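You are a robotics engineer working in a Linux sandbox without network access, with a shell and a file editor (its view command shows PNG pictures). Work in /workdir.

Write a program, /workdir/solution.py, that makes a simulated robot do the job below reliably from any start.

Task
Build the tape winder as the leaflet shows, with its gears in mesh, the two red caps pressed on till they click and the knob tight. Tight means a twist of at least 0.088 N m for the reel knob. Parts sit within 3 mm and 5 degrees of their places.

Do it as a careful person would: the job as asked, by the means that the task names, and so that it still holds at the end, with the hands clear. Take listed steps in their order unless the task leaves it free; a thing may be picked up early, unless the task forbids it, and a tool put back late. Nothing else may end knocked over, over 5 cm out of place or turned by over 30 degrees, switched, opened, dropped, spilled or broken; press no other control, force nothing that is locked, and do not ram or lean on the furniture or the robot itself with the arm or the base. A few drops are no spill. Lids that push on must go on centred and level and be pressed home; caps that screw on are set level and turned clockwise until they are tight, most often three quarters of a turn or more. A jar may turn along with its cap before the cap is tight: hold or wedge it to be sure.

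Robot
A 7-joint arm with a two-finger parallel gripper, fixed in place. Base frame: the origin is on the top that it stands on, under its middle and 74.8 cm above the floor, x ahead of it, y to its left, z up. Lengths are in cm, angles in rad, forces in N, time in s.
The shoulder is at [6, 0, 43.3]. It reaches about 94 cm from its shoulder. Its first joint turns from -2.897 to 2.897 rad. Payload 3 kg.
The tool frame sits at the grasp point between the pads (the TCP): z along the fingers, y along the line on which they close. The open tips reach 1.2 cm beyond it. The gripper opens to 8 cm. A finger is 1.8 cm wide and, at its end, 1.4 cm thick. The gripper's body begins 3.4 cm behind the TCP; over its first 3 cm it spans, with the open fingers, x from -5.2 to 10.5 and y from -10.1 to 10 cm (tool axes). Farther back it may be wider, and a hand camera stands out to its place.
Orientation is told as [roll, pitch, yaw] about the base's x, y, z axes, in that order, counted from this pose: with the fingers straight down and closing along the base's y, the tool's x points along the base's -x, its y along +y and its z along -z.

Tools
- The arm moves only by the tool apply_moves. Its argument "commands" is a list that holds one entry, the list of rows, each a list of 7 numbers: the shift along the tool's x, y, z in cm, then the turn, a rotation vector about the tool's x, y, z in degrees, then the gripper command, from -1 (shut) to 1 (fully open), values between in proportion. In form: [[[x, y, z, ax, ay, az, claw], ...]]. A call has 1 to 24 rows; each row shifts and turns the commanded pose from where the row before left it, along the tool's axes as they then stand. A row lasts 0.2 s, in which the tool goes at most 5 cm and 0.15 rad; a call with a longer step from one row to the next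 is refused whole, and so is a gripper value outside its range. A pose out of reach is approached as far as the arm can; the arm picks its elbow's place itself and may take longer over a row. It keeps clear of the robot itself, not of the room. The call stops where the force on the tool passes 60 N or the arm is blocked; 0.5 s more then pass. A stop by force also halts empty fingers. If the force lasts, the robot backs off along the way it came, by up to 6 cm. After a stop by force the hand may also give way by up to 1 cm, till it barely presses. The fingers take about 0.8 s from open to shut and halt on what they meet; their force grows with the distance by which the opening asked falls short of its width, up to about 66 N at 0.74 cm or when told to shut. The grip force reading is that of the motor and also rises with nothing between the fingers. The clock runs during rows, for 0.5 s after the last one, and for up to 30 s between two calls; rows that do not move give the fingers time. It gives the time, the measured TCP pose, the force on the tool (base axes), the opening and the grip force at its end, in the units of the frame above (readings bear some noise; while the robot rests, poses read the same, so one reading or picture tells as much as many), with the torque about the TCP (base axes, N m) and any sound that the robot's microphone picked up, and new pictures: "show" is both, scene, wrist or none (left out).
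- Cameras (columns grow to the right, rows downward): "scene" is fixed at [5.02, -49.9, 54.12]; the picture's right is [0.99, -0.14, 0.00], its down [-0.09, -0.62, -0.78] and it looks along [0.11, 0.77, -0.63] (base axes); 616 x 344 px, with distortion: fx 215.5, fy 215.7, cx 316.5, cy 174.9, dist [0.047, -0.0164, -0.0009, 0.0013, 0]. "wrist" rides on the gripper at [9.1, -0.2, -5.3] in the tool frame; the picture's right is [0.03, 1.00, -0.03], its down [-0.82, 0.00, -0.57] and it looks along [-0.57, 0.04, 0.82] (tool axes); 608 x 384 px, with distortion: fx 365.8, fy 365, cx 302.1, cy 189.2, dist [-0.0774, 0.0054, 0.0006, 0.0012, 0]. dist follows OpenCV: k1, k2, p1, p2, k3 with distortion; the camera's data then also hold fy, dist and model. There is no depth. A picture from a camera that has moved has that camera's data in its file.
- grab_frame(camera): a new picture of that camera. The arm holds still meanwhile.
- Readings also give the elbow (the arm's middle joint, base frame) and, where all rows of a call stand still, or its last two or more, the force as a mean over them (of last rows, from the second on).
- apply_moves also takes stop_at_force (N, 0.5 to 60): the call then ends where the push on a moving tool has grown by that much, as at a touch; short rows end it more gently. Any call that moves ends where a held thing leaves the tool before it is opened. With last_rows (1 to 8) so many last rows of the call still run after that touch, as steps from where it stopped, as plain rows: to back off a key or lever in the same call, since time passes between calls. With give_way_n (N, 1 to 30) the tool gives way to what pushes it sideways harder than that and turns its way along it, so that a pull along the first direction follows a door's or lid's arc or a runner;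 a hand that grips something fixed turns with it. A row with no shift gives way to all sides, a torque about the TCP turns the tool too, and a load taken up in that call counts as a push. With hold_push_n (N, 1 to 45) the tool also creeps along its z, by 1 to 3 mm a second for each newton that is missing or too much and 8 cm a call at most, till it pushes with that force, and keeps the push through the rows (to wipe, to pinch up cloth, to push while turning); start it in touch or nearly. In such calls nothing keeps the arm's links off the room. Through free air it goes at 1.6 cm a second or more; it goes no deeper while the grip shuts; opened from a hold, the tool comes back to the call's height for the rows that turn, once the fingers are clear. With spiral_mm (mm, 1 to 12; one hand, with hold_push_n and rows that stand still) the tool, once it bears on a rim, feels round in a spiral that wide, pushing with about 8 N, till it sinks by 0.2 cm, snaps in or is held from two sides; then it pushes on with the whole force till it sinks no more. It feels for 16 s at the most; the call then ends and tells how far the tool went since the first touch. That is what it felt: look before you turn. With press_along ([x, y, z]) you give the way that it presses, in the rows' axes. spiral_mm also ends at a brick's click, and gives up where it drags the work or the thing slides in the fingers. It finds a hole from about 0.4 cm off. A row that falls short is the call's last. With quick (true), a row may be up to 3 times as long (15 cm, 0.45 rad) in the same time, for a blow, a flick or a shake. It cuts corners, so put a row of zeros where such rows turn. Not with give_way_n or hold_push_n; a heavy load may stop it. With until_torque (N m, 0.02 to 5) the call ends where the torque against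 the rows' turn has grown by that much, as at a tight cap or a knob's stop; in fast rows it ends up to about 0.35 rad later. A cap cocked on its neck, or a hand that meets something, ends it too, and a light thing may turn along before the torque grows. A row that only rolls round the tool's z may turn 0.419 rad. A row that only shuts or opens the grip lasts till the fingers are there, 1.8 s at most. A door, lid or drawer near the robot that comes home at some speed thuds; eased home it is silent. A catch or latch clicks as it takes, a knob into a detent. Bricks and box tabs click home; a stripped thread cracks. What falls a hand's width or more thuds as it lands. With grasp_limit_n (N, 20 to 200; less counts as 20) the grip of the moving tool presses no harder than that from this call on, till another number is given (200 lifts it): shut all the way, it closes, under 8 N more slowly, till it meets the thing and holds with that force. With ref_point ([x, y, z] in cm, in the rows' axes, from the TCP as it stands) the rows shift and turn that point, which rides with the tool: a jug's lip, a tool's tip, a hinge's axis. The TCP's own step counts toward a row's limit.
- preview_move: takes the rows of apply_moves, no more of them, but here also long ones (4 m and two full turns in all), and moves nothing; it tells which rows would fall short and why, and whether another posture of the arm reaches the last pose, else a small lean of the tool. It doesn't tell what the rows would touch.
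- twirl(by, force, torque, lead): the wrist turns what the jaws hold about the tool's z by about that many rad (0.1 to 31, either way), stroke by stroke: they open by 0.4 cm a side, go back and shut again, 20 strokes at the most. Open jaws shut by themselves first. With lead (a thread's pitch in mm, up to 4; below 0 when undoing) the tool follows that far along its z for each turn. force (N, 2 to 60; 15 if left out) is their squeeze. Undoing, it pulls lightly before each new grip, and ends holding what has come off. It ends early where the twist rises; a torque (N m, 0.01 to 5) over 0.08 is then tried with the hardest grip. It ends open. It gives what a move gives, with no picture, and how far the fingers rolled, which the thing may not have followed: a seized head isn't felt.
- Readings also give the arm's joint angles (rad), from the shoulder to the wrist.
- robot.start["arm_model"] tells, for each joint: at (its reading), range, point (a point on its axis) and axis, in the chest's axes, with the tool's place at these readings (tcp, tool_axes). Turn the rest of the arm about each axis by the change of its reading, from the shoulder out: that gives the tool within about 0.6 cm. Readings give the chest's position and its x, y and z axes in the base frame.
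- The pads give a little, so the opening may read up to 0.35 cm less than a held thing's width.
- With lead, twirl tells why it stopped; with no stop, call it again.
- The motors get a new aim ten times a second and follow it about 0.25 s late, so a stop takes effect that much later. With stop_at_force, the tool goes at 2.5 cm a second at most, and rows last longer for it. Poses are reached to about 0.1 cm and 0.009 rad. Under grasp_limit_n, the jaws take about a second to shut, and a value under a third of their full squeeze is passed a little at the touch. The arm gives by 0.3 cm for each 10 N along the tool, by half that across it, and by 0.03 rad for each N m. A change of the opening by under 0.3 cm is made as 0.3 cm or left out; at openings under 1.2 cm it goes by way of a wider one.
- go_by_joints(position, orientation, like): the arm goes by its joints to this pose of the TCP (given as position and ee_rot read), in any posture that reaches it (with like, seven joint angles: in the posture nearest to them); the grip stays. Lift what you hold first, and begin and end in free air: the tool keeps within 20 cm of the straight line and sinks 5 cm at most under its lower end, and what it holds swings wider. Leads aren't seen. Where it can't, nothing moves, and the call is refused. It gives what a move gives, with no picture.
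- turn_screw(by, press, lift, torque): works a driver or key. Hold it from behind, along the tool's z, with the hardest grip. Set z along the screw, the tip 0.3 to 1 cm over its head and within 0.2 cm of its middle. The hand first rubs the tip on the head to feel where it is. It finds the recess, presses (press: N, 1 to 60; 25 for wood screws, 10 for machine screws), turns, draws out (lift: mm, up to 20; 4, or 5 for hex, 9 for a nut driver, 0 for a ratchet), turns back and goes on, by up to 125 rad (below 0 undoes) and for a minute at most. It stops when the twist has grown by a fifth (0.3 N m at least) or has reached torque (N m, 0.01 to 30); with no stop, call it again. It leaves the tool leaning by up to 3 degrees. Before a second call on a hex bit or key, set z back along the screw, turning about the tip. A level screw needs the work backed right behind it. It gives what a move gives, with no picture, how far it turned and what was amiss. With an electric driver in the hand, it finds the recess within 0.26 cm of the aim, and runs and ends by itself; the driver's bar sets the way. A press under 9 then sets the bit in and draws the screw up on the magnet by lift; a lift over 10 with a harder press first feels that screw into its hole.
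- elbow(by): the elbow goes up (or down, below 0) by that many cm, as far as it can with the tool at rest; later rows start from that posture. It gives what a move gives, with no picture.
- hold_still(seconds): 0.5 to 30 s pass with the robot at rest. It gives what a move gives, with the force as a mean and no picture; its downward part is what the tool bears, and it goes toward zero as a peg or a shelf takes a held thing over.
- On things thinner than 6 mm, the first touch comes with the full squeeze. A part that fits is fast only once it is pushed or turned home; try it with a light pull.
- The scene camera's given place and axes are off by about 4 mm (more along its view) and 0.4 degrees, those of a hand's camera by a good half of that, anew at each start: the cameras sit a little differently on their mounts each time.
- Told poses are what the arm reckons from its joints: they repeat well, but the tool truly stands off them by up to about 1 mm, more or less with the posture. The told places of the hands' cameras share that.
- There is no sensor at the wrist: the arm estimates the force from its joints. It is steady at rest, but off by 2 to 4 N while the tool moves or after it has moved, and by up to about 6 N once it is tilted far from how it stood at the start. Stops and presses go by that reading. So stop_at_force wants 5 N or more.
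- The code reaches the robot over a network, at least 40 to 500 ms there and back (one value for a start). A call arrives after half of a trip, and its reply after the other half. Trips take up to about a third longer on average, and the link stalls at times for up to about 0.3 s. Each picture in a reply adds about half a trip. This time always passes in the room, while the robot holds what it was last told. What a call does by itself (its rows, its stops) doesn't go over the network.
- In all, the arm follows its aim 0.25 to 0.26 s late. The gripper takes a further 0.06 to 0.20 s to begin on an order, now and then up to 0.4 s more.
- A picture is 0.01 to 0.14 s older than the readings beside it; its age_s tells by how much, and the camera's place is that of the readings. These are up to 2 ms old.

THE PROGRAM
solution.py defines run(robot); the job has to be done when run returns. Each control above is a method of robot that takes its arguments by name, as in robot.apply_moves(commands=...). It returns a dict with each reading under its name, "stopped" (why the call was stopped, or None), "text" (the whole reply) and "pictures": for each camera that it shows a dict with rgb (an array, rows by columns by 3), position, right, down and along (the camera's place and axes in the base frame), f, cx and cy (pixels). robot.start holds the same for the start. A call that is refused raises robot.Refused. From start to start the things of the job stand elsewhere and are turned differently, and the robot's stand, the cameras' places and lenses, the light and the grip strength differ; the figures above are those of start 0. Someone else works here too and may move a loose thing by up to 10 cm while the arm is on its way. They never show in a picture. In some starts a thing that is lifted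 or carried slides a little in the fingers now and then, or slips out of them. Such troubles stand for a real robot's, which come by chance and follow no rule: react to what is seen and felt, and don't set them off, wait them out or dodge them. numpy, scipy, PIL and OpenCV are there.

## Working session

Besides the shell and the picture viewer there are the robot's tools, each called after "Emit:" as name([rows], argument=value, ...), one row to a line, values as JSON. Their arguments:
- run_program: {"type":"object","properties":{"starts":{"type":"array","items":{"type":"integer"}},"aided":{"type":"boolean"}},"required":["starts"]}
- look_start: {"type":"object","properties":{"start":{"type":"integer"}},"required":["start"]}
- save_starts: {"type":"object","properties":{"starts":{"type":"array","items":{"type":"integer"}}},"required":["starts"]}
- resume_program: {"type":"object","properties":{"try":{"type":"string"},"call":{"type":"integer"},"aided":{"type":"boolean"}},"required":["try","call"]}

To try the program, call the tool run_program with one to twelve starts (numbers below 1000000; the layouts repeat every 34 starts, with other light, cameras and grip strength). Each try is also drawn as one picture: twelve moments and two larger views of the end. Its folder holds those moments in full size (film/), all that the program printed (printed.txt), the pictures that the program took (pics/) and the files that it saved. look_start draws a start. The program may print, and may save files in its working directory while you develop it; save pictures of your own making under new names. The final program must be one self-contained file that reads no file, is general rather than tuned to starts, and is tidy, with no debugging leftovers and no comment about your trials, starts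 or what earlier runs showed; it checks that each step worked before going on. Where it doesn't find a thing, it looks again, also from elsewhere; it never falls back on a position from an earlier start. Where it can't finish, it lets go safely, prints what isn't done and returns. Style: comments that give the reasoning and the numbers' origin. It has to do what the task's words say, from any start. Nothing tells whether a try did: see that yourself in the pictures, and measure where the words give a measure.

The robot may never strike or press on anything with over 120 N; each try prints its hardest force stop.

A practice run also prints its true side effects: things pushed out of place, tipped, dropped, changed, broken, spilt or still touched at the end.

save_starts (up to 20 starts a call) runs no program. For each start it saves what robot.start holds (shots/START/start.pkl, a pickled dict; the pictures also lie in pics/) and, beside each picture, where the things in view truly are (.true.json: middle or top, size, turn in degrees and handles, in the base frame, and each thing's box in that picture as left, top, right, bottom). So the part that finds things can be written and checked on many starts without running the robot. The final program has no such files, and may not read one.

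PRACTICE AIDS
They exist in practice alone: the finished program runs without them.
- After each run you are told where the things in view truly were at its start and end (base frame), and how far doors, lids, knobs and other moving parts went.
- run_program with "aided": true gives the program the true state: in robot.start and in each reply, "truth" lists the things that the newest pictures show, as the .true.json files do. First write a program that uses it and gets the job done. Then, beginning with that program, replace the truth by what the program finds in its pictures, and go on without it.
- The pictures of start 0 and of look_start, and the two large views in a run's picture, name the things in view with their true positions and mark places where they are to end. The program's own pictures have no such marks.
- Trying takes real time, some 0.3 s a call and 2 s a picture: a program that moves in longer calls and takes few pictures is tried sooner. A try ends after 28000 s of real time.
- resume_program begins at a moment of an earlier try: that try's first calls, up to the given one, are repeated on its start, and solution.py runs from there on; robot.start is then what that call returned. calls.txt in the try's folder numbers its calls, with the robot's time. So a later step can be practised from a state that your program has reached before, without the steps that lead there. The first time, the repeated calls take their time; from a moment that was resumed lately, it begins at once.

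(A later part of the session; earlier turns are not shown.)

```bash
cd /workdir && sed -n 960,1380p solution.py
```

```text
    def reachable(self, poses, margin=1):
        """Yields the number and the clearest posture of each pose that has one, in their order. For
        a pose near by the arm keeps its posture, and with it its small errors."""
        arm = self.arm
        for first in range(0, len(poses), 40):
            kept, reached = arm.linkage.postures(poses[first:first + 40], near=arm.joints)
            postures, merits = [kept], [8 * (reached & (abs(kept - arm.joints).max(1) < 0.6) & (self.arm_gaps(kept) > margin + 1))]
            for swivel in SWIVELS:
                joints, reached = arm.linkage.postures(poses[first:first + 40], swivel)
                postures.append(joints)
                merits.append(np.minimum(self.arm_gaps(joints), 7) * reached)     # more is no better
            for k, best in enumerate(np.argmax(merits, 0)):
                if merits[best][k] > margin:
                    yield first + k, postures[best][k]

    def outline(self):
        """The outermost points of the hand and of what it holds, in the tool's frame."""
        corners = box_points(np.vstack([finger_boxes(self.arm.opening), self.body]), 30)
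        return np.vstack([corners, self.held.cloud]) if self.held else corners

    def raised(self, pose, height):
        """The pose, lifted till nothing hangs lower than that over the board."""
        return pose.shifted(Z * max(0, self.bench.p[2] + height - pose.out(self.outline())[:, 2].min()))

    def swing_is_clear(self, start, end):
        """Whether the straight way between two postures is free. Parts can be moved unseen, so it
        also has to pass over the tallest of them (4.4 cm), wherever that may stand."""
        joints = np.linspace(start, end, int(abs(end - start).max() / 0.04) + 3)
        _, _, R, p = self.arm.linkage.forward(joints)
        lowest = (self.outline() @ R[:, 2].T + p[:, 2]).min() - self.bench.p[2]
        links = self.arm_gaps(joints)
        if lowest < 4.9 or links.min() < min(0.5, links[0], links[-1]) - 0.5:
            return False
        hand = np.min(self.hand_gaps([Pose(*q) for q in zip(R, p)], self.arm.opening, self.held), 0)
        return hand.min() > np.clip(hand[0] - 0.1, 0.3, 0.9)

    def way_up(self, pose, joints, height, fussy):
        """A pose at that height to which the hand can rise, and its posture, or nothing. Where it is
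        cramped it also has to drift toward the middle of its reach or away from the leaflet, though
        no part is carried off the board's front. A fussy way leaves the links all their room and
        keeps the elbow off its stop, where the robot swings the whole arm round."""
        linkage, outward = self.arm.linkage, (pose.p - SHOULDER) * [1, 1, 0]
        bend = max(linkage.range[3, 1] - 0.12, joints[3] + 0.001) if fussy else np.inf
        for drift, toward in itertools.product((0, 3, 6, 9) if fussy else (9, 6, 3, 0),
                                               (unit(outward) * np.sign(50 - norm(outward)), -self.bench.R[:, 1])):
            top = self.raised(pose, height).shifted(drift * toward)
            if self.held and self.bench.into(top.p)[1] < min(self.board[0, 1] + 2, self.bench.into(pose.p)[1] - 0.1):
                continue
            way = [pose.toward(top, share) for share in np.linspace(0, 1, 5 + drift)]
            postures, reached = linkage.postures(way, near=joints)
            fingers, _, body = self.hand_gaps(way, self.arm.opening, self.held)
            gaps = np.array([body, self.arm_gaps(postures) + 2 * (not fussy), fingers if drift else body])
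            if (reached[1:].all() and postures[-1, 3] < bend and gaps[2, 0] * drift >= 0
                    and (gaps.min(1) > np.minimum(0.3, gaps[:, 0] - 0.1)).all()):
                return top, postures[-1]
        return None, None

    def hop(self, goal, joints):
        """Goes up and over to above the goal, as low as is clear: a part that slips then doesn't
        fall far. Tells whether there is such a way."""
        arm = self.arm
        for fussy, height in itertools.product((True, False), (5.5, 7.5, 10, 13, 18)):
            here, start = self.way_up(arm.aim, arm.joints, height, fussy)
            there, end = self.way_up(self.raised(goal, 5.5), joints, height, fussy)
            if (here and there and self.swing_is_clear(start, end)
                    and self.arm_gaps(arm.linkage.postures([goal], near=end)[0])[0] > -1):
                short = abs(end - start).max() < 0.3        # then the straight line is the same way
                try:
                    if arm.glide(here) and (arm.glide(there) if short else arm.swing(there, end)):
                        return True
                except arm.robot.Refused:
                    # Close to its own stand the robot plans no ways. Rows do, if they end in that posture.
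                    if abs(arm.linkage.postures([there], near=arm.joints)[0] - end).max() > 0.3:
                        continue
                    if arm.trace(there, end):
                        return True
                raise Trouble("it slipped out of the fingers" if self.held and not arm.grips
                              else "the arm was stopped on its way")
        return False

    def travel(self, goal, joints):
        """Goes to the goal, if need be in the arm's present posture or by way of the free air before
        the base. Tells whether there is a way."""
        arm = self.arm
        (kept,), (reached,) = arm.linkage.postures([goal], near=arm.joints)
        if not (self.hop(goal, joints) or reached and self.hop(goal, kept)):
            midway = [Pose(tool_axes(0, 0, self.base.pose.yaw + spin), self.bench.out([0, -12, 20]))
                      for spin in (0.8, 0)]
            if not any(self.hop(midway[k], q) and self.hop(goal, joints) for k, q in self.reachable(midway)):
                return False
        if not (arm.glide(self.raised(goal, 5.5)) and arm.glide(goal, CREEP, stop_at_force=10)):
            arm.glide(arm.aim.shifted(2 * Z))
            raise Trouble("the hand met something on its way down")
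        return True

    def go_to_first(self, poses, margin=1.2):
        """Goes to the first of the poses that is clear and in reach."""
        gaps = np.min(self.hand_gaps(poses, self.arm.opening, self.held), 0)
        clear = np.flatnonzero(gaps > margin)
        for elbow_room in (3.5, 1):
            for k, joints in itertools.islice(self.reachable([poses[k] for k in clear], elbow_room), 0, 12, 4):
                if self.travel(poses[clear[k]], joints):
                    return
        raise Trouble("the hand can't get there")

    def look_at(self, target, distance, yaw, slant, margin=1.5):
        """A picture of the target from about that far, looking toward `yaw` and `slant` off the
        vertical, or from as near to that as the room allows."""
        camera = self.arm.camera
        ahead = np.arccos(camera.R[2, 2])       # the camera's slant when the fingers point down
        changes = sorted(itertools.product(np.radians(range(-180, 180, 20)), (0, -0.25, 0.25, -0.5, 0.5), (0, 4, 9)),
                         key=lambda c: abs(c[0]) + 2 * abs(c[1]) + c[2] / 8)
        poses = []
        for swung, slanted, farther in changes:
            R = tool_axes(0, ahead - slant - slanted, yaw + swung)
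            poses.append(Pose(R, target - R @ camera.out([0, 0, distance + farther])))
        self.go_to_first(poses, margin)
        return self.arm.look()


# ---------------------------------------------------------------------------------------------
# The loose parts
# ---------------------------------------------------------------------------------------------

def in_sight(view, points):
    return (view.framed(view.project(points)) & ~behind_fingers(view, points)
            & ~lines_cross(points, view.camera.p, STAND_BOXES))


def best_views(views, spot, count=3):
    """The views that show a spot whole and from nearest."""
    around = spot + 2 * np.vstack([np.eye(3), -np.eye(3)[:2]])

    def demerit(view):
        return 100 * (~in_sight(view, around)).sum() + norm(view.camera.p - spot)

    views = sorted(views, key=demerit)[:count]
    return [view for view in views if demerit(view) < demerit(views[0]) + 60]


class Finder:
    """Finds and measures the loose parts."""

    def __init__(self, room, board_colour):
        self.room, self.board_colour = room, board_colour
        self.dice = np.random.default_rng(0)

    def layers(self, kind, views):
        """The views' likeness to the kind's colour, less that of the mounted parts."""
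        layers = []
        for view in views:
            layer = likeness(view, kind.colour, self.board_colour).copy()
            for thing in self.room.mounted.values():
                inside = thing.silhouette(view)
                if layer[inside].sum() > 0.5 * inside.sum():
                    layer[inside] = 0
            layers.append(layer)
        return layers

    def features(self, kind, views):
        edges = [edge_bearings(view.image) for view in views]
        return [np.float32(np.dstack([e.real, e.imag, layer])) for e, layer in zip(edges, self.layers(kind, views))]

    def rating(self, kind, thing, views):
        """How well a thing is borne out: the share of its edges that show, and its colour. A vivid
        one has to show and then counts too; black and white can get lost in gleams and shadows. A
        scrap at a picture's border or behind the winder counts for nothing, nor does a place where
        no part can be."""
        room = self.room
        if (max(in_sight(view, thing.cloud).mean() for view in views) < 0.7
                or all(len(thing.seen_edges(view, room.winder)[0]) <= len(thing.seen_edges(view)[0]) / 2 for view in views)
                or room.wall_gaps(thing.cloud).min() < 0 or room.floor_gaps(thing.cloud).min() < -0.6):
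            return 0
        edges = support(thing, views, room.winder)
        patch = np.mean([(patch_weights(thing, view) * likeness(view, kind.colour, self.board_colour)).sum()
                         for view in views])
        return (edges + 0.06) * (patch > 0.4) if kind.colour in HUES else edges * (patch > 0.1 or edges > SURE)

    def spots(self, kind, views, heights):
        """The places with a patch of the kind's colour and size, so high over what is under them.
        The likeliest come first."""
        room, cell, layers = self.room, 0.4, self.layers(kind, views)
        size, found = kind.shape.radius / cell, []
        for height in heights:
            points = room.bench.out(grid(np.arange(-44, 46, cell), np.arange(-23.5, 24, cell), 0))
            points[..., 2] = room.floor_under(points) + height
            like = plan(views, layers, points, room.mounted.values())[0][..., 0]
            score = cv2.GaussianBlur(like, (0, 0), 0.5 * size) - 1.3 * cv2.GaussianBlur(like, (0, 0), 1.3 * size)
            peaks = (score == cv2.dilate(score, np.ones((7, 7)))) & (score > 0.05) & (room.wall_gaps(points) > 1)
            if height > 2:      # so high up a part can only lie on the winder
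                peaks &= (abs(room.base.local(points)) < [12, 6.5, 12]).all(-1)
            found += zip(score[peaks], points[peaks])
        spots = []
        for _, spot in sorted(found, key=lambda t: -t[0]):
            if (all(norm((spot - other)[:2]) > 1.5 for other in spots) and self.is_vacant(spot)
                    and any(in_sight(view, spot[None]) for view in views)):
                spots.append(spot)
        return spots

    def best_fit(self, kind, views, tries, play):
        """Fits the best of the scored tries. Gives the highest rating and its thing."""
        others = self.room.winder
        fits = [fit(thing, views, play, FINE, others) for _, thing in sorted(tries, key=lambda t: -t[0])[:4]]
        rating, thing = max(((self.rating(kind, thing, views), thing) for thing in fits), key=lambda t: t[0])

        def merit(face):
            # A cap or the knob on its head differs only by the edge of its hole, so each edge counts.
            if kind.two_faced:
                return face.pose.R[2, 2]
            return sum((matches(face, view, others) - CONVINCING).sum() for view in views)

        return rating, max(thing, thing.flipped(), key=merit)

    def standing(self, kind, views, spot):
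        """The rating and the likeliest pose of such a part that stands near the spot."""
        room, features = self.room, self.features(kind, views)
        # Near an edge it may stand on either level, or tilted from the one to the other.
        around = ring(kind.shape.radius + 0.8, 0)[:, :3]
        floors = room.floor_under(spot + around)
        downhill = np.cross(unit((floors - floors.mean()) @ around), Z)
        tilts = (0, 0.2, 0.4) if np.ptp(floors) > 0.1 else (0,)
        steps = np.arange(-0.8 - kind.shape.radius / 2, 0.8 + kind.shape.radius / 2, 0.06)
        shifts = np.vstack([grid(steps, steps, z).reshape(-1, 3)
                            for z in np.arange(floors.min(), floors.max() + 0.1, BOARD_THICKNESS / 3)])
        tries = []
        for tilt, spin in itertools.product(tilts, kind.spins):
            thing = Thing(kind.shape, Pose(turn(tilt * downhill) @ turn(Z * spin)), room.base.scale)
            thing.pose.p += [*(spot - thing.middle)[:2], -thing.cloud[:, 2].min()]
            tries.append(slide(thing, views, features, shifts, room.winder))
        lean = 0.15 if len(tilts) > 1 else 0.01
        return self.best_fit(kind, views, tries, (0.3, 0.3, 0.05 + lean, lean, lean, 0.2))

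    def lying(self, kind, views, spot, hints=()):
        """The same for a part that may lie any way up and on anything: of many attitudes, the best
        are varied by ever less."""
        room, features = self.room, self.features(kind, views)
        steps = np.arange(-1.3, 1.3, 0.1)
        shifts = np.vstack([grid(steps, steps, z).reshape(-1, 3) for z in steps[::2]])
        part = Thing(kind.shape, Pose(), room.base.scale)
        attitudes = [*Rotation.random(150, self.dice).as_matrix(), *turn(np.outer(np.arange(0, 6.3, 0.4), Z))]
        things, tries = [*hints, *(part.around(spot, R) for R in attitudes)], []
        for spread in (0.3, 0.2, 0.12, 0.07, 0):
            tries += [slide(thing, views, features, shifts, room.winder) for thing in things]
            tries = sorted(tries, key=lambda t: -t[0])[:10]
            things = [thing.around(thing.middle, turn(self.dice.normal(0, spread, 3)) @ thing.pose.R)
                      for _, thing in tries * 6]
        rating, thing = self.best_fit(kind, views, tries, [0.3] * 6)
        # With so much freedom more edges match by chance, above all in a single view.
        return rating * (0.88 if len(views) > 1 else 0.75), thing

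    def on_spindle(self, step, views):
        """The same for the step's part if it is somewhere on its spindle."""
        base, kind = self.room.base, step.kind
        features, steps = self.features(kind, views), np.linspace(-0.3, 0.3, 11)
        shifts = np.vstack([grid(steps, steps, z).reshape(-1, 3) for z in steps])
        things = [Thing(kind.shape, Pose(turn(Z * spin), base.place([*step.pin, height])), base.scale)
                  for height in np.arange(step.seat, PIN_TOPS[step.pin], 0.6) for spin in kind.spins]
        tries = [slide(thing, views, features, shifts, self.room.winder) for thing in things]
        return self.best_fit(kind, views, tries, (0.1, 0.1, 0.2, 0.08, 0.08, 0.2))

    def measure(self, step, views, expected):
        """The rating and the pose of the step's part, which should be about as expected."""
        on_pin = norm(self.room.base.local(expected.pose.p)[:2] - step.pin) < 1
        upright = self.on_spindle(step, views) if on_pin else self.standing(step.kind, views, expected.middle)
        if upright[0] > SURE:
            return upright
        lying = self.lying(step.kind, views, expected.middle, [expected])
        return lying if lying[0] > 1.05 * upright[0] else upright

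    def sightings(self, kind, views, thorough):
        """Yields ratings and poses of what may be such a part, the likeliest first."""
        room, due = self.room, STEPS[len(self.room.mounted)]
        for spot in self.spots(kind, views, [0.8])[:6]:
            yield self.standing(kind, best_views(views, spot), spot)
        if thorough and kind is due.kind:
            yield self.on_spindle(due, best_views(views, room.base.place([*due.pin, due.seat])))
        if thorough:
            for spot in self.spots(kind, views, np.arange(0.8, 7.5, 1.1))[:8 if kind is due.kind else 3]:
                yield self.lying(kind, best_views(views, spot), spot)

    def take_stock(self, views):
        """Lists all the parts that lie about: first those that stand, the plainest before the
        fainter, then the rest. The part that is due is the one that may have fallen. The knob
        comes last of all, as the coil's core and the crank's hub look like it."""
        room = self.room
        room.loose, needed = [], [step.kind for step in STEPS[len(room.mounted):]]
        searches = itertools.product(((False, SURE), (False, CONVINCING), (True, CONVINCING)), needed)
        for (thorough, enough), kind in sorted(searches, key=lambda search: search[1] is KNOB):
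            if (sum(known is kind for known, _ in room.loose) == needed.count(kind)
                    or kind is needed[0] and enough < SURE and not thorough):
                continue
            best = None
            for rating, thing in self.sightings(kind, views, thorough):
                if rating > enough and self.is_vacant(thing.middle):
                    enough, best = rating, thing
                if enough > SURE:
                    break
            if best:
                room.loose.append((kind, best))

    def is_vacant(self, spot):
        """Whether no other part is known to be there."""
        room = self.room
        return (all(norm((thing.cloud - spot)[:, :2]).min() > 0.7 and norm(thing.middle - spot) > 1.2
                    for _, thing in room.loose)
                and all(norm(thing.middle - spot) > 0.6 for thing in room.mounted.values()))


# ---------------------------------------------------------------------------------------------
# The job
# ---------------------------------------------------------------------------------------------

TOUCH = 7           # N; the force reading is off by up to 4 N while the arm moves
GRIP = 40           # N; ample for these light, solid parts
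TWIST = 0.2         # N m; the task's 0.088, and 0.1 by which the reading strays
OVERVIEW = ((0, 2), (-17, 2), (-17, -12), (2, -12), (21, -12), (21, 2))     # in the base's frame
# Till they are fastened, the caps stop so far short on their snap bead and the knob on its thread.
SHORT = {CAP: 0.42, KNOB: 1.1}
PITCHES = (0, 0.2, -0.2, 0.4, -0.35, 0.6, 0.8, 1.0)     # beyond these the camera or the block meets the bench


@dataclass
class Grasp:
    tool: Pose
    width: float
    detour: float       # how far it is from the grasp for mounting; 0 for that one
    opening: float = 0
    before: Pose = None     # from where the fingers go in along their length
    joints: np.ndarray = None


def grasps(kind, part, board_yaw):
    """Yields the grasps on a part: the fingers along its axis, or pitched as the hand can be. For a
    part close to a step, they also close along the board's edges and beside the pads' middle."""
    upright = part.pose.tilt < 0.6
    faces = [part, part.flipped()] if kind.two_faced and not upright else [part]
    for (number, grip), face in itertools.product(enumerate(kind.grips), faces):
        tips = max(grip.tips * part.scale, grip.reach * part.scale - PAD)
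        asides = (0, 0.4, -0.4) if upright and grip.width < 2.3 and grip.tips < 1 else (0,)
        first = board_yaw - face.pose.yaw if upright else np.arctan2(face.pose.R[2, 1], face.pose.R[2, 0])
        for bearing in np.radians(grip.flats) if grip.flats else first + np.radians(range(0, 360, 15)):
            up = Z @ face.pose.R @ tool_axes(0, 0, bearing - np.pi / 2)
            plumb = np.arctan2(up[0], -up[2])       # the fingers' pitch when they lie along the axis
            if abs(up[1]) > (0.45 if upright else 0.14):
                continue
            leans = [0] * int(abs(plumb) < 0.8) + [wrap(pitch - plumb) for pitch in PITCHES]
            for lean, aside in itertools.product(leans, asides):
                height = tips + max(TIP * np.cos(lean) + 0.9 * abs(np.sin(lean)), -0.3)
                at = [*np.multiply(grip.at, part.scale), height] + aside * turn(Z * bearing) @ Y
                # To stand the part up, the hand can take back a lean from -0.5 to 0.8.
                yield Grasp(face.pose @ Pose(tool_axes(0, lean, bearing - np.pi / 2), at), grip.width * part.scale,
                            abs(lean) - np.clip(lean - 0.5, 0, 0.3) + abs(aside) / 2 + 0.4 * number)


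class Builder:
    def __init__(self, robot):
        self.robot, self.arm = robot, Arm(robot)
        self.room = self.finder = None
        self.surveys = 0
        self.chosen, self.failed = None, []     # tool poses: of the newest grasp, and of those that came to nothing

    # Getting to know the bench

    def find_base(self):
        """Finds the base, calibrates the hand camera on it and measures what is round it."""
        arm = self.arm
        room = self.room = Room(arm, Thing(BASE, spot_base(View(self.robot.start["pictures"]["scene"])), 1.0))
        _, back, height = room.bench.into(arm.pose.p)
        if back > 0:        # out from between the leaflet and the shelves
            arm.glide(Pose(arm.aim.R, room.bench.out([0, -2, height])))
        for _ in range(3):
            views = self.overview()
            for spin, slant in ((150, 0.5), (90, 0.8), (60, 0.2), (0, 0.6), (-20, 0.1), (-80, 0.5)):
                views.append(room.look_at(room.bench.out(3 * Z), 21, room.bench.yaw + np.radians(spin), slant, 2))
            base = calibrate(room.base, views)
            if support(base, views) > CONVINCING:
                break
            arm.mount = Pose()
            room.base = room.base.at(spot_base(views[0], room.bench.yaw, board_share=0.2))
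            room.bench = room.base.pose
        else:
            raise Trouble("the winder's base is nowhere to be seen")
        room.base, room.bench = base, Pose(turn(Z * base.pose.yaw), base.pose.p)
        room.board, board_colour = measure_board(views, room.bench)
        clarity, *leaflet = measure_leaflet(views, room.bench)
        if clarity > 0.15:
            room.leaflet, room.leaflet_width = leaflet
        self.finder = Finder(room, board_colour)
        self.finder.take_stock(views)

    def survey(self):
        """Looks over the whole bench again."""
        views = self.overview()
        self.measure_base(views)
        self.finder.take_stock(views)

    def overview(self):
        """Pictures of the whole bench, from somewhat other places each time."""
        room = self.room
        swung, farther = ((0, 0), (-0.7, 3), (0.5, 6))[self.surveys % 3]
        self.surveys += 1
        self.arm.jaws(8)
        return [room.look_at(room.bench.out([u, v, 0]), 30 + farther, room.bench.yaw + np.pi / 2 + swung, 0.35, 3)
                for u, v in OVERVIEW]

    def side_look(self):
        """A picture from about above the fingers' place, but not from deeper in the cramped room
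        by the robot's stand. The hand is only shifted, not turned: what is measured from such a
        pair of pictures holds for the camera wherever that truly sits."""
        here = self.arm.aim
        ahead = unit(np.cross(here.R[:, 1], Z))
        poses = [here.shifted(x * ahead + y * np.cross(Z, ahead) + rise * Z)
                 for x, y in ((4.5, 0), (3.5, 3.5), (3.5, -3.5), (0, 5), (0, -5), (-4, 0)) for rise in (0, 2, 4, 6)]
        self.room.go_to_first(sorted(poses, key=lambda pose: -min(norm((pose.p - SHOULDER)[:2]), 22)))
        return self.arm.look()

    # Taking a part

    def choose_grasp(self, kind, part, liked):
        """The clear grasp that is most like the tool axes `liked`. One from which the part can go
        straight on to its spindle comes first."""
```

```bash
cd /workdir && sed -n 1380,1790p solution.py
```

```text
        straight on to its spindle comes first."""
        room, ranked = self.room, []
        for width, options in itertools.groupby(grasps(kind, part, room.bench.yaw), lambda grasp: grasp.width):
            options = list(options)
            for spare, clearance in ((1.4, 0.13), (0.6, 0.13), (0.6, 0.45)):
                # Where the fingertips would meet the floor, or a flange's disc 3 mm over it, the
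                # part is taken nearer to their ends.
                tips = box_points(finger_boxes(width + spare), 0.6)
                lifts = [max(0, clearance - (q[:, 2] - room.floor_under(q, 0.25)).min())
                         for q in (grasp.tool.out(tips) for grasp in options)]
                tools = [grasp.tool.shifted(Z * lift) for grasp, lift in zip(options, lifts)]
                gaps = room.hand_gaps(tools, width + spare, target=part).T
                for grasp, tool, lift, (fingers, _, body) in zip(options, tools, lifts, gaps):
                    own = box_gaps(tool.into(part.cloud), finger_boxes(width + 0.5)).min()
                    # Across a part's axis the pads have more to spare than along it.
                    if fingers > 0.1 and body > 0.3 and own > 0 and lift < 0.45 + 0.42 * np.sin(part.pose.tilt) ** 2:
                        detour = grasp.detour + lift * (lift > 0.2) * abs(part.pose.R[2, 2])
                        cost = (20 * detour + 4 * bool(detour) + 10 * lift + tool.angle_to(Pose(liked))
                                - spare - 3 * min(fingers, 0.6) - 2 * min(body, 1.6)
                                + 3 * sum(norm(tool.p - old.p) < 1 and tool.angle_to(old) < 0.3 for old in self.failed))
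                        ranked.append((cost, Grasp(tool, width, detour, width + spare)))
        ranked = [grasp for _, grasp in sorted(ranked, key=lambda t: t[0])]
        for k, joints in room.reachable([grasp.tool for grasp in ranked]):
            tool = ranked[k].tool
            for run_up in (1, 4):       # the longer one leads in under the robot's plate
                before = tool @ Pose(p=Z * (tool.into(part.cloud)[:, 2].min() - TIP - run_up))
                way = [tool, *(before.toward(room.raised(before, 5.5), share) for share in (0, 0.5, 1))]
                postures, reached = self.arm.linkage.postures(way, near=joints)
                fingers, _, body = room.hand_gaps(way, ranked[k].opening, target=part)
                if reached.all() and min(*fingers, *body, body[-1] - 1, *room.arm_gaps(postures) - 0.5) > 0.1:
                    self.chosen = tool
                    return replace(ranked[k], before=before, joints=joints)
        raise Trouble("the fingers can't get at it")

    def approach(self, step):
        """Goes over a loose part for the step and measures it. Gives the part and a grasp on it."""
        arm, room, kind = self.arm, self.room, step.kind
        if all(known is not kind for known, _ in room.loose):
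            self.survey()
        parts = [thing for known, thing in room.loose if known is kind]
        if not parts:
            raise Trouble("it is nowhere to be seen")
        part = min(parts, key=lambda thing: norm(thing.middle - room.base.middle))
        number, outward = room.loose.index((kind, part)), part.middle - SHOULDER
        grasp = self.choose_grasp(kind, part, tool_axes(0, 0, np.arctan2(outward[1], outward[0]) + 0.3))
        for _ in range(3):
            arm.jaws(grasp.opening)
            if not room.travel(room.raised(grasp.before, 5.5), grasp.joints):
                raise Trouble("there is no free way to it")
            views = [arm.look(), self.side_look()]
            expected = part
            rating, part = self.finder.measure(step, views, expected)
            if rating < (FAIR if norm(part.middle - expected.middle) < 0.3 else CONVINCING):
                raise Trouble("it no longer lies where it was seen")
            room.loose[number] = kind, part
            grasp = self.choose_grasp(kind, part, arm.aim.R)
            if grasp.tool.angle_to(arm.aim) < 0.3:
                break
        return part, grasp

    def take(self, kind, part, grasp):
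        """Shuts the fingers on the part."""
        arm, room = self.arm, self.room
        back = -grasp.tool.R[:, 2]
        arm.jaws(grasp.opening)
        if not (room.travel(grasp.before, grasp.joints)
                and arm.ease(grasp.tool.shifted(0.5 * back), CREEP, stop_at_force=TOUCH)):
            raise Trouble("the fingers didn't get down round it")
        if not arm.ease(grasp.tool, 1, stop_at_force=TOUCH):
            arm.glide(arm.aim.shifted(0.1 * back))
        if kind is COIL:
            self.close_gently(grasp.width)
        else:
            arm.jaws(0, grasp_limit_n=GRIP)
        if abs(arm.opening + 0.05 - grasp.width) > 0.35:
            raise Trouble("the fingers didn't close on it")
        room.loose.remove((kind, part))
        middle = arm.pose.into(grasp.tool.p)
        room.held = part.at((arm.pose.inv() @ part.pose).shifted(-Y * middle[1]))     # the pads centre it
        if kind.two_faced and room.held.pose.R[2, 2] > 0:
            room.held = room.held.flipped()

    def close_gently(self, width):
        """Closes the fingers till they first bear: the coil is soft, and a millimetre more warps it.
        The jaws make no small moves, so each try is a fresh one."""
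        arm = self.arm
        for opening in width + np.arange(0.06, -0.25, -0.03):
            arm.jaws(width + 0.6, grasp_limit_n=200)
            arm.jaws(opening)
            if arm.grips or arm.opening < width - 0.07:
                return

    def put_down(self, kind):
        """Stands the held part on a free spot of the board, where it is easy to take. If the hand
        can't pitch so far, the part is let go as near to upright as it gets, and tips the rest."""
        arm, room = self.arm, self.room
        spots = room.bench.out(grid(np.arange(-24, 25, 2), np.arange(-14, 4, 2), 0)).reshape(-1, 3)
        cloud = np.vstack([thing.cloud for thing in room.things])
        free = norm((spots[:, None] - cloud)[..., :2]).min(1) * (room.floor_gaps(spots + Z) > 0.9)
        merit = (np.minimum(free, 7) - 0.03 * norm(spots - arm.pose.p)
                 - 0.3 * np.maximum(abs(norm((spots - SHOULDER)[:, :2]) - 50) - 14, 0))
        upright = np.arctan2(room.held.pose.R[0, 2], -room.held.pose.R[2, 2])
        points, poses = np.vstack([room.held.cloud, box_points(finger_boxes(arm.opening), 3)]), []
        for pitch in dict.fromkeys(np.clip(upright, -0.5 * limit, limit) for limit in (1.0, 0.85, 0.7, 0.5, 0)):
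            choice = [Pose(R, spot - R @ room.held.middle * [1, 1, 0] + Z * (0.5 - (points @ R[2]).min()))
                      for spot in spots[np.argsort(-merit)[:12:2]]
                      for R in (tool_axes(0, pitch, yaw) for yaw in np.radians(range(0, 360, 20)))]
            roomy = room.hand_gaps(choice, arm.opening)[2] > 0.9
            poses += sorted(itertools.compress(choice, roomy), key=arm.aim.angle_to)
        room.go_to_first(poses, 0.4)
        arm.glide(arm.aim.shifted(-0.6 * Z), 0.7, stop_at_force=TOUCH)
        part = self.let_go()
        if part.pose.tilt < 0.7:
            part = part.around(part.middle, turn(Z * part.pose.yaw))
        room.loose.append((kind, part.at(part.pose.shifted(Z * (room.bench.p[2] - part.cloud[:, 2].min())))))

    def let_go(self):
        """Opens the fingers a little and lifts them off. Gives the part as it was left."""
        arm, room = self.arm, self.room
        part = room.held and room.held.at(arm.pose @ room.held.pose)
        arm.jaws(arm.opening + 0.9)
        room.held = None
        arm.glide(arm.aim @ Pose(p=-2.5 * Z), 6)
        return part

    # Putting it on

    def seat(self, step):
        """Where the step's part is to be. Keyed parts and the idler go by how the gears stand."""
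        base, spin = self.room.base, 0.0
        gears = [wrap(self.room.mounted[gear].pose.yaw - base.pose.yaw, np.pi / 2)
                 for gear in STEPS[:2] if gear in self.room.mounted]
        if step.kind is IDLER:
            # A gap has to face each neighbour's tooth, and turns against it by the ratio of their teeth.
            spin = (np.pi - np.angle(np.exp(20j * gears[0]) + np.exp(12j * gears[1]))) / 12
        elif step.kind in (CRANK, LOWER_FLANGE):
            spin = gears[step.kind is LOWER_FLANGE]
        return Pose(turn(Z * (base.pose.yaw + spin)), base.place([*step.pin, step.seat]))

    def tip_height(self, step):
        """How far the tip of the step's spindle stands over its seat."""
        return (PIN_TOPS[step.pin] - step.seat) * self.room.base.scale

    def is_threaded(self, step, part):
        """Whether the part is upright with the spindle in its bore; the knob's thread catches at the
        very tip. Such a part is never lifted: it may bind, and take a gear or the base along."""
        x, y, z = self.seat(step).into(part.pose.p)
        return (np.hypot(x, y) < 0.5 and part.pose.tilt < 0.26
                and z < self.tip_height(step) + (0.4 if step.kind is KNOB else -0.2))

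    def go_over(self, step):
        """Carries the part over its spindle. Gives by how much it is spun against its seat, which a
        part that looks the same again may be."""
        arm, room, kind = self.arm, self.room, step.kind
        seat, grip = self.seat(step), room.held.pose.inv()
        spins = np.radians(np.arange(0, 360, kind.period or 15))
        if not kind.period:
            spins = spins - np.arctan2(-grip.R[0, 1], grip.R[1, 1])
        spins = [Pose(turn(Z * spin)) for spin in spins]
        tools = [seat @ spin @ grip for spin in spins]
        fingers, _, body = room.hand_gaps(tools, arm.opening + 0.9)
        # Across the row of spindles the hand has the most room.
        liked = Pose(tool_axes(0, 0, room.base.pose.yaw + 0.05))
        costs = [liked.angle_to(tool) for tool in tools] - 8 * np.minimum(fingers, 0.5) - 8 * np.minimum(body, 0.2)
        order = [k for k in np.argsort(costs) if fingers[k] > -0.1 and body[k] > -0.3]
        for k, joints in room.reachable([tools[k] for k in order]):
            if room.travel(tools[order[k]].shifted(Z * (self.tip_height(step) + 1.2)), joints):
                return spins[order[k]]
        raise Trouble("it can't be brought to its spindle as it is held")

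    def measure_held(self, view):
        """Finds how the part now sits between the fingers. It may well have slid down. Seldom has it
        swung or rolled on the pads, so that has to show far more clearly."""
        room, tool = self.room, view.tool
        slips = [(0.13 if swung else 0.03 * bool(down), Pose(turn(Y * swung), Z * down))
                 for down in (0, 0.35, 0.7) for swung in (0, 0.2, -0.2)]
        slips += [(0.13, Pose(p=X * rolled)) for rolled in (0.4, -0.4, 0.7, -0.7)]
        found = []
        for doubt, slip in slips:
            part = fit(room.held.at(tool @ slip @ room.held.pose), [view], (0.06, 0.1, 0.1, 0.005, 0.05, 0.05),
                       (9,) + COARSE_TO_FINE, axes=tool.R)
            found.append((support(part, [view]) - doubt, part))
        rating, part = max(found, key=lambda t: t[0])
        # A black part shows faintly between the dark fingers, and the grip may warp the coil. Then
        # it is better taken to sit as it was gripped.
        lost, trusted = (FAIR / 2, CONVINCING) if part.shape is COIL.shape else (0.8 * FAIR, FAIR)
        if rating > trusted:
            room.held = part.at(tool.inv() @ part.pose)
        elif rating < lost:
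            raise Trouble("it has slipped between the fingers")

    def measure_base(self, views):
        """Brings up to date where the base stands, as the camera sees it with the hand turned as it
        is, and how the gears are turned. The base is light, and a part that goes on can nudge it."""
        room = self.room
        last = Pose(turn(Z * room.base.pose.yaw), [*room.base.pose.p[:2], room.bench.p[2]])

        def guesses():
            yield last, (5,) + FINE
            for shift in (0 * Z, *ring(0.6, 0)[::4, :3]):
                yield last.shifted(shift), FAR_TO_FINE[2:]
            yield spot_base(views[0], last.yaw, board_share=0), FAR_TO_FINE

        found = []
        for pose, reaches in guesses():
            room.move_base(pose)
            base = fit(room.base, views, (0.3, 0.3, 0.06, 0.002, 0.002, 0.02), reaches, room.mounted.values())
            room.move_base(base.pose)
            rating = support(base, views, room.mounted.values())
            found.append((rating * (rating > CONVINCING or norm(base.pose.p - last.p) < 0.5), base.pose))
            if rating > CONVINCING:
                break
        rating, pose = max(found, key=lambda t: t[0])
        if rating < FAIR:
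            room.move_base(last)
            raise Trouble("the base isn't where it stood")
        room.move_base(pose)
        for step in STEPS[:2]:
            if step in room.mounted:
                gear = room.mounted[step]
                others = [thing for thing in room.winder if thing is not gear]
                gear = gear.at(Pose(turn(Z * gear.pose.yaw), self.seat(step).p))
                gear = fit(gear, views, (0.03, 0.03, 0.03, 0.005, 0.005, 0.1), others=others)
                if support(gear, views, others) > FAIR:
                    room.mounted[step] = gear

    def lower(self, step, goal):
        """Lowers the held part till its foot is at the goal. Where it catches on the way it is
        stirred, at first by little: once the spindle is in its bore, it drags the base along.
        A part that binds half way down drops home when the fingers let it go."""
        arm, room = self.arm, self.room
        tool = goal @ room.held.pose.inv()
        arm.ease(tool.shifted(-0.2 * Z), 0.75, stop_at_force=TOUCH)
        if step.kind is KNOB:       # on its thread it stands hardly lower than on the spindle's tip
            arm.stir(0.15, 0, TOUCH)
        for radius in (0.12, 0.2, 0.28, 0.36):
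            if arm.pose.p[2] - tool.p[2] < SHORT.get(step.kind, 0.3) or arm.opening < 0.6:
                break
            arm.stir(radius, 0.14 * bool(step.kind.period), TOUCH)
        if not self.is_threaded(step, room.held.at(arm.pose @ room.held.pose)):
            arm.glide(arm.aim.shifted(1.4 * Z), CREEP)
            raise Trouble("it doesn't go on its spindle")
        if step.kind in (CRANK, LOWER_FLANGE):      # with its gear it is turned straight, as in the leaflet
            arm.roll(wrap(goal.yaw - room.base.pose.yaw, np.pi / 2), 0.03)

    def press_cap(self, goal):
        """Presses on the cap with the shut fingertips till it clicks."""
        arm = self.arm
        top = goal.p + Z * (CAP.shape.height * self.room.base.scale + TIP)
        arm.jaws(0)
        arm.ease(Pose(arm.aim.R, top + 0.8 * Z), 3)
        arm.ease(Pose(arm.aim.R, top - 0.3 * Z), 0.75, stop_at_force=TOUCH)
        # The arm yields 3 mm for each 10 N, and a push fit takes 42 N at the most.
        for _ in range(9):
            if "snap" in arm.sounds or abs(arm.reply["wrist_force"][2]) > 49:
                break
            arm.glide(arm.aim.shifted(-0.2 * Z), 0.5)
        arm.glide(Pose(arm.aim.R, top + 2 * Z), 4)
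        if "snap" not in arm.sounds:
            raise Trouble("it didn't click")

    def screw_down(self):
        """Runs the held knob down its thread, which takes 35 rad at a pitch of 1 mm, and tightens it."""
        arm, room = self.arm, self.room
        foot, room.held = arm.pose.out(room.held.pose.p), None
        arm.jaws(arm.opening + 1.2)
        # The hand turns about its own axis, so that has to be the spindle's.
        arm.ease(Pose(tool_axes(0, 0, np.arctan2(-arm.aim.R[0, 1], arm.aim.R[1, 1])), foot + Z * (TIP + 0.25)), 1)
        # In the far half of the wrist's range a stroke swings the elbow toward the shelves. So each
        # call is a single stroke through the near half.
        arm.roll(-2.6 - arm.joints[6])
        upright = arm.aim.R
        for _ in range(20):
            arm.note(self.robot.twirl(by=2.9, force=20, torque=0.07, lead=1.0))
            arm.aim = arm.pose
            bears = "twist" in str(arm.reply["stopped"])
            if arm.opening < 0.6 or arm.reply["stopped"] and not bears:
                raise Trouble("the fingers can't turn it on")
            arm.roll(turn_vector(arm.aim.R.T @ upright)[2])
            arm.glide(Pose(upright, arm.aim.p))
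            if bears and self.tighten():
                return
        raise Trouble("it doesn't get tight")

    def tighten(self):
        """Turns the knob a little on and tells whether it is tight. The pads slip at 0.4 N m, so the
        thread is safe, and the push keeps the light base from turning along. A new grip can turn the
        knob back by a degree or two, which is all its tightness, so this has to be the last one."""
        arm = self.arm
        opening, twists = arm.opening, [0]
        arm.jaws(0, grasp_limit_n=GRIP)
        while len(twists) < 6 and min(twists[-2:]) < TWIST:
            arm.roll(0.08, 0.012, hold_push_n=12)
            twists.append(-arm.pose.R[:, 2] @ arm.reply["wrist_torque"])
        arm.glide(arm.aim @ Pose(p=-0.02 * Z))
        arm.jaws(opening)
        return min(twists[-2:]) >= TWIST

    def check(self, step, goal):
        """Sees that the part sits on its seat, and notes it as mounted."""
        room = self.room
        views = [self.arm.look(), self.side_look()]
        room.mounted[step] = Thing(step.kind.shape, goal, room.base.scale)
        try:
            self.measure_base(views)
        finally:
            part = room.mounted.pop(step)
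        # It may also have been left on a gear's teeth or square, or on the flange's hub.
        fits = [fit(part.at(part.pose @ Pose(turn(Z * spin), rise * Z)), views, (0.05, 0.05, 0.3, 0.05, 0.05, 0.1),
                    others=room.winder) for spin in (0, 0.13, -0.13) for rise in (0, 0.5, 0.9, 1.4)]
        rating, part = max(((support(part, views, room.winder), part) for part in fits), key=lambda t: t[0])
        # The crank droops by 5 degrees till it has its cap.
        if rating > FAIR and abs(self.seat(step).into(part.pose.p)).max() < 0.3 and part.pose.tilt < 0.13:
            room.mounted[step] = part
        elif step.kind in SHORT:        # its click or its twist has shown that it is fast
            room.mounted[step] = part.at(self.seat(step))
        else:
            raise Trouble("it doesn't sit on its seat")

    def line_up(self, step):
        """Brings the held part close over the tip of its spindle. Gives the pose in which it is to sit."""
        arm, room = self.arm, self.room
        spin = self.go_over(step)
        above, posture = arm.aim, arm.joints
        views = [self.side_look()]
        if not room.travel(above, posture):
            raise Trouble("there is no free way to its spindle")
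        views.append(arm.look())
        self.measure_held(views[1])
        for view in views:
            view.held = room.held.at(view.tool @ room.held.pose)
        self.measure_base(views)
        goal = self.seat(step) @ spin
        tool = (goal @ room.held.pose.inv()).shifted(Z * self.tip_height(step))
        arm.glide(tool.shifted(0.8 * Z), 1, stop_at_force=TOUCH)
        for rise in (0.5, 0.2):
            arm.ease(tool.shifted(rise * Z), 0.75, stop_at_force=TOUCH)
        return goal

    def fetch(self, step):
        """Gets the step's part into the fingers and in line with its spindle, wherever and however it
        lies. Gives the pose in which it is to sit."""
        kind = step.kind
        for _ in range(5):
            part, grasp = self.approach(step)
            self.take(kind, part, grasp)
            if self.is_threaded(step, part):
                seat = self.seat(step)
                amiss = wrap(part.pose.yaw - seat.yaw, np.radians(min(kind.period, 90) or 1e-3))
                return Pose(turn(Z * (part.pose.yaw - amiss)), seat.p)
            if not self.arm.glide(grasp.before, 6):
                raise Trouble("it slipped out of the fingers")
            if not grasp.detour:
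                return self.line_up(step)
            self.put_down(kind)
        raise Trouble("it can't be stood up")

    def mount(self, step):
        """Does one step of the leaflet."""
        goal = self.fetch(step)
        self.lower(step, goal)
        if step.kind is KNOB:
            self.screw_down()
        self.let_go()
        if step.kind is CAP:
            self.press_cap(goal)
        self.check(step, goal)

    def free_hand(self, kind):
        """Gets the hand empty and clear, wherever it is."""
        arm, room = self.arm, self.room
        if room.held and arm.opening > 0.6:
            try:
                self.put_down(kind)
                return
            except Trouble:     # then it is set down right here
                arm.glide(arm.aim.shifted(-Z * (arm.aim.p[2] - room.bench.p[2]) * arm.grips), 1, stop_at_force=TOUCH)
        self.let_go()

    def do(self, step):
        """Does the step, with a fresh look at the whole bench after each mishap. Tells whether it is done."""
        self.arm.sounds, self.failed = "", []
        for attempt in range(9):
            try:
                if attempt:
                    self.survey()
                self.mount(step)
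                return True
            except Trouble as trouble:
                print(f"{step.kind.name}: {trouble}")
                self.failed += [self.chosen] if self.chosen else []
                self.free_hand(step.kind)
        return False

    def build(self):
        """Gives the steps that are left undone."""
        try:
            self.find_base()
        except Trouble as trouble:
            print(trouble)
            return STEPS
        undone = list(itertools.dropwhile(self.do, STEPS))
        self.arm.glide(self.room.raised(self.arm.aim, 18))
        return undone


def run(robot):
    undone = Builder(robot).build()
    print("Not mounted: " + ", ".join(step.kind.name for step in undone) if undone else "The winder is built.")
```

```bash
cd /workdir && ls runs | tail -30; ls runs/032_start141; grep -n -i "crank\|large gear" runs/032_start141/*.txt | cut -c1-240 | head -40
```

```text
028_start66
028_start77
028_start86
028_start88
029_start86
030_start86
031_start103
031_start104
031_start111
031_start113
031_start114
031_start117
031_start120
031_start121
031_start123
031_start125
031_start131
031_start134
032_start136
032_start139
032_start140
032_start141
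032_start142
032_start143
032_start144
032_start152
032_start156
032_start158
032_start164
032_start169
calls.txt
film
film.png
log.txt
o000.png
o001.png
o002.png
o003.png
o004.png
o005.png
o006.png
o007.png
o008.png
o009.png
o010.png
o011.png
o012.png
o013.png
o014.png
o015.png
o016.png
o017.png
o018.png
o019.png
o020.png
o021.png
o022.png
o023.png
o024.png
o025.png
o026.png
o027.png
o028.png
o029.png
o030.png
o031.png
o032.png
o033.png
o034.png
o035.png
o036.png
o037.png
o038.png
o039.png
o040.png
o041.png
o042.png
o043.png
o044.png
o045.png
o046.png
o047.png
o048.png
o049.png
o050.png
o051.png
o052.png
o053.png
o054.png
o055.png
o056.png
o057.png
o058.png
o059.png
o060.png
o061.png
o062.png
o063.png
o064.png
o065.png
o066.png
o067.png
o068.png
o069.png
o070.png
o071.png
o072.png
o073.png
pics
printed.txt
shots.pkl
solution.py
states.pkl
trace.pkl
runs/032_start141/log.txt:3:[26]   stock  large gear 0.540 [27.03 27.    1.76] 0.371
runs/032_start141/log.txt:7:[26]   stock  crank 0.481 [23.63 20.13  1.79] 0.687
runs/032_start141/log.txt:14:[26] large gear
runs/032_start141/log.txt:90:[211] crank
```

```bash
cd /workdir && awk 'length > 120 {print FILENAME": "FNR": "length}' solution.py; grep -n "#DBG" src/*.py | cut -c1-200; cat dev/debug.py | head -120
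```

```text
solution.py: 966: 131
solution.py: 1130: 123
src/g_parts.py:180:                log("  stock", "THOROUGH" * thorough, kind.name, enough, best.middle, np.degrees(best.pose.tilt))  #DBG
src/h_job.py:68:            log("base", base.pose.p, np.degrees(base.pose.yaw), base.scale, support(base, views))  #DBG
src/h_job.py:81:        log("leaflet", clarity, leaflet[0].p, leaflet[1])  #DBG
src/h_job.py:167:            log("  close", rating, part.middle, part.middle - expected.middle, np.degrees(part.pose.tilt), "detour", grasp.detour); show(views, [part], room.winder)  #DBG
src/h_job.py:190:        log("  grip", grasp.tool.into(arm.pose.p), arm.opening - grasp.width, arm.reply["gripper_force"])  #DBG
src/h_job.py:206:            log("  gently", opening - width, arm.opening - width, arm.reply["gripper_force"])  #DBG
src/h_job.py:230:        log("  put down", part.middle, np.degrees(part.pose.tilt))  #DBG
src/h_job.py:284:        log("  mount gaps", fingers[costs.argmin()], body[costs.argmin()], liked.angle_to(tools[costs.argmin()]))  #DBG
src/h_job.py:303:        expected = room.held.at(tool @ room.held.pose); log("  held", rating, (part.middle - expected.middle) @ tool.R, np.degrees(turn_vector(part.pose.R @ expected.pose.R.T) @ tool.
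src/h_job.py:334:        log("  base", rating, len(found), pose.p - last.p, np.degrees(turn_vector(pose.R @ last.R.T)))  #DBG
src/h_job.py:347:                log("  gear", np.degrees(wrap(room.mounted[step].pose.yaw - pose.yaw, np.pi / 2)), support(room.mounted[step], views, others))  #DBG
src/h_job.py:359:            log("  down", arm.pose.p - tool.p, arm.reply["wrist_force"], arm.opening, arm.reply["gripper_force"])  #DBG
src/h_job.py:378:            log("  press", arm.pose.p - top, arm.reply["wrist_force"], arm.sounds.split())  #DBG
src/h_job.py:400:            log("  twirl", arm.pose.p - foot - Z * TIP, np.degrees(arm.pose.tilt), arm.reply["fingers rolled"], arm.joints, room.arm_gaps(arm.joints[None]), arm.reply["stopped"])  #DB
src/h_job.py:420:            log("  tighten", twists[-1], arm.reply["wrist_force"], arm.opening, arm.reply["gripper_force"])  #DBG
src/h_job.py:438:        log("  check", rating, self.seat(step).into(part.pose.p), np.degrees(part.pose.tilt)); show(views, [part], room.winder)  #DBG
src/h_job.py:460:        show(views[:1], [room.base], room.winder); show(views[1:], [room.base, views[1].held], room.winder)  #DBG
src/h_job.py:466:        log("  over", arm.pose.p - tool.p)  #DBG
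src/h_job.py:513:            log(step.kind.name); checkpoint(self)  #DBG
src/h_job.py:521:                log("TROUBLE", trouble, self.arm.opening)  #DBG


import pickle, time
TRACE=[]; SHOTS=[]; TILES=[]; CALLS=[0]; LOG=open('log.txt','w')
np.set_printoptions(precision=2,suppress=True,linewidth=200)
def log(*a):
    print('[%d]'%CALLS[0],*['%.3f'%x if isinstance(x,(float,np.floating)) else np.array(x) if isinstance(x,list) else x for x in a],file=LOG,flush=True)
def show(views,things,others=()):
    for v in views:
        im=v.rgb.copy()
        for t in things:
            for x,y in v.project(t.seen_edges(v,[o for o in others if o is not t])[0]): im[int(round(y)),int(round(x))]=(255,0,255)
        cv2.putText(im,'%d #%d'%(CALLS[0],getattr(v,'number',-1)),(5,20),0,.6,(255,255,0),2)
        cv2.imwrite('o%03d.png'%len(TILES),im[...,::-1]); TILES.append(1)
class Spy:
    def __init__(s,r): s.r=r; s.start=r.start; s.Refused=r.Refused
    def __getattr__(s,n):
        def f(**k):
            try: o=getattr(s.r,n)(**k)
            except s.Refused as e: log('REFUSED',n,e); raise
            CALLS[0]+=1; s.last=o
            st=o.get('stopped')
            if 'position' in o: TRACE.append((CALLS[0],n,{k:o.get(k) for k in ('position','ee_rot','wrist_force','wrist_torque','gripper_width','gripper_force','joint angles','time_s')}))
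            if o.get('heard') or (st and 'as was asked' not in st) or 'out of reach' in o['text']: log('   !',n,o.get('heard'),st,'out of reach' in o['text'],o.get('position'))
            return o
        return f
_look=Arm.look
def look(self):
    v=_look(self); o=self.robot.last; v.number=len(SHOTS)
    SHOTS.append(dict(o['pictures']['wrist'],tool=(self.pose.R,self.pose.p),w=self.opening,truth=o.get('truth'),tag=CALLS[0]))
    return v
Arm.look=look
STATES={}
def checkpoint(b):
    r=b.room; P=lambda p:(p.R,p.p)
    STATES[CALLS[0]]=dict(base=(P(r.base.pose),r.base.scale),bench=P(r.bench),board=r.board,leaflet=P(r.leaflet),lw=r.leaflet_width,mount=P(b.arm.mount),col=b.finder.board_colour,
        loose=[(KINDS.index(k),P(t.pose)) for k,t in r.loose],mounted=[(STEPS.index(s),P(t.pose)) for s,t in r.mounted.items()],aim=P(b.arm.aim),
        start={k:b.robot.start[k] for k in ('arm_model','chest axes','chest position','ee_rot','position')})
    pickle.dump(STATES,open('states.pkl','wb'))
def restore(b,S):
    P=lambda p:Pose(*p); sc=S['base'][1]; b.arm.linkage=Linkage(S['start']); b.arm.mount=P(S['mount'])
    r=b.room=Room(b.arm,Thing(BASE,P(S['base'][0]),sc)); r.bench,r.board,r.leaflet,r.leaflet_width=P(S['bench']),S['board'],P(S['leaflet']),S['lw']
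    r.loose=[(KINDS[k],Thing(KINDS[k].shape,P(p),sc)) for k,p in S['loose']]; r.mounted={STEPS[k]:Thing(STEPS[k].kind.shape,P(p),sc) for k,p in S['mounted']}
    b.finder=Finder(r,S['col']); b.arm.claw=b.arm.opening/4-1; b.robot.start.update(S['start'])
_run=run
def run(robot):
    t=time.time()
    try: _run(Spy(robot))
    finally:
        for s in SHOTS: s['rgb']=cv2.imencode('.png',s['rgb'])[1]
        pickle.dump(SHOTS,open('shots.pkl','wb')); pickle.dump(TRACE,open('trace.pkl','wb')); log('real',time.time()-t,'cpu',time.process_time())
```

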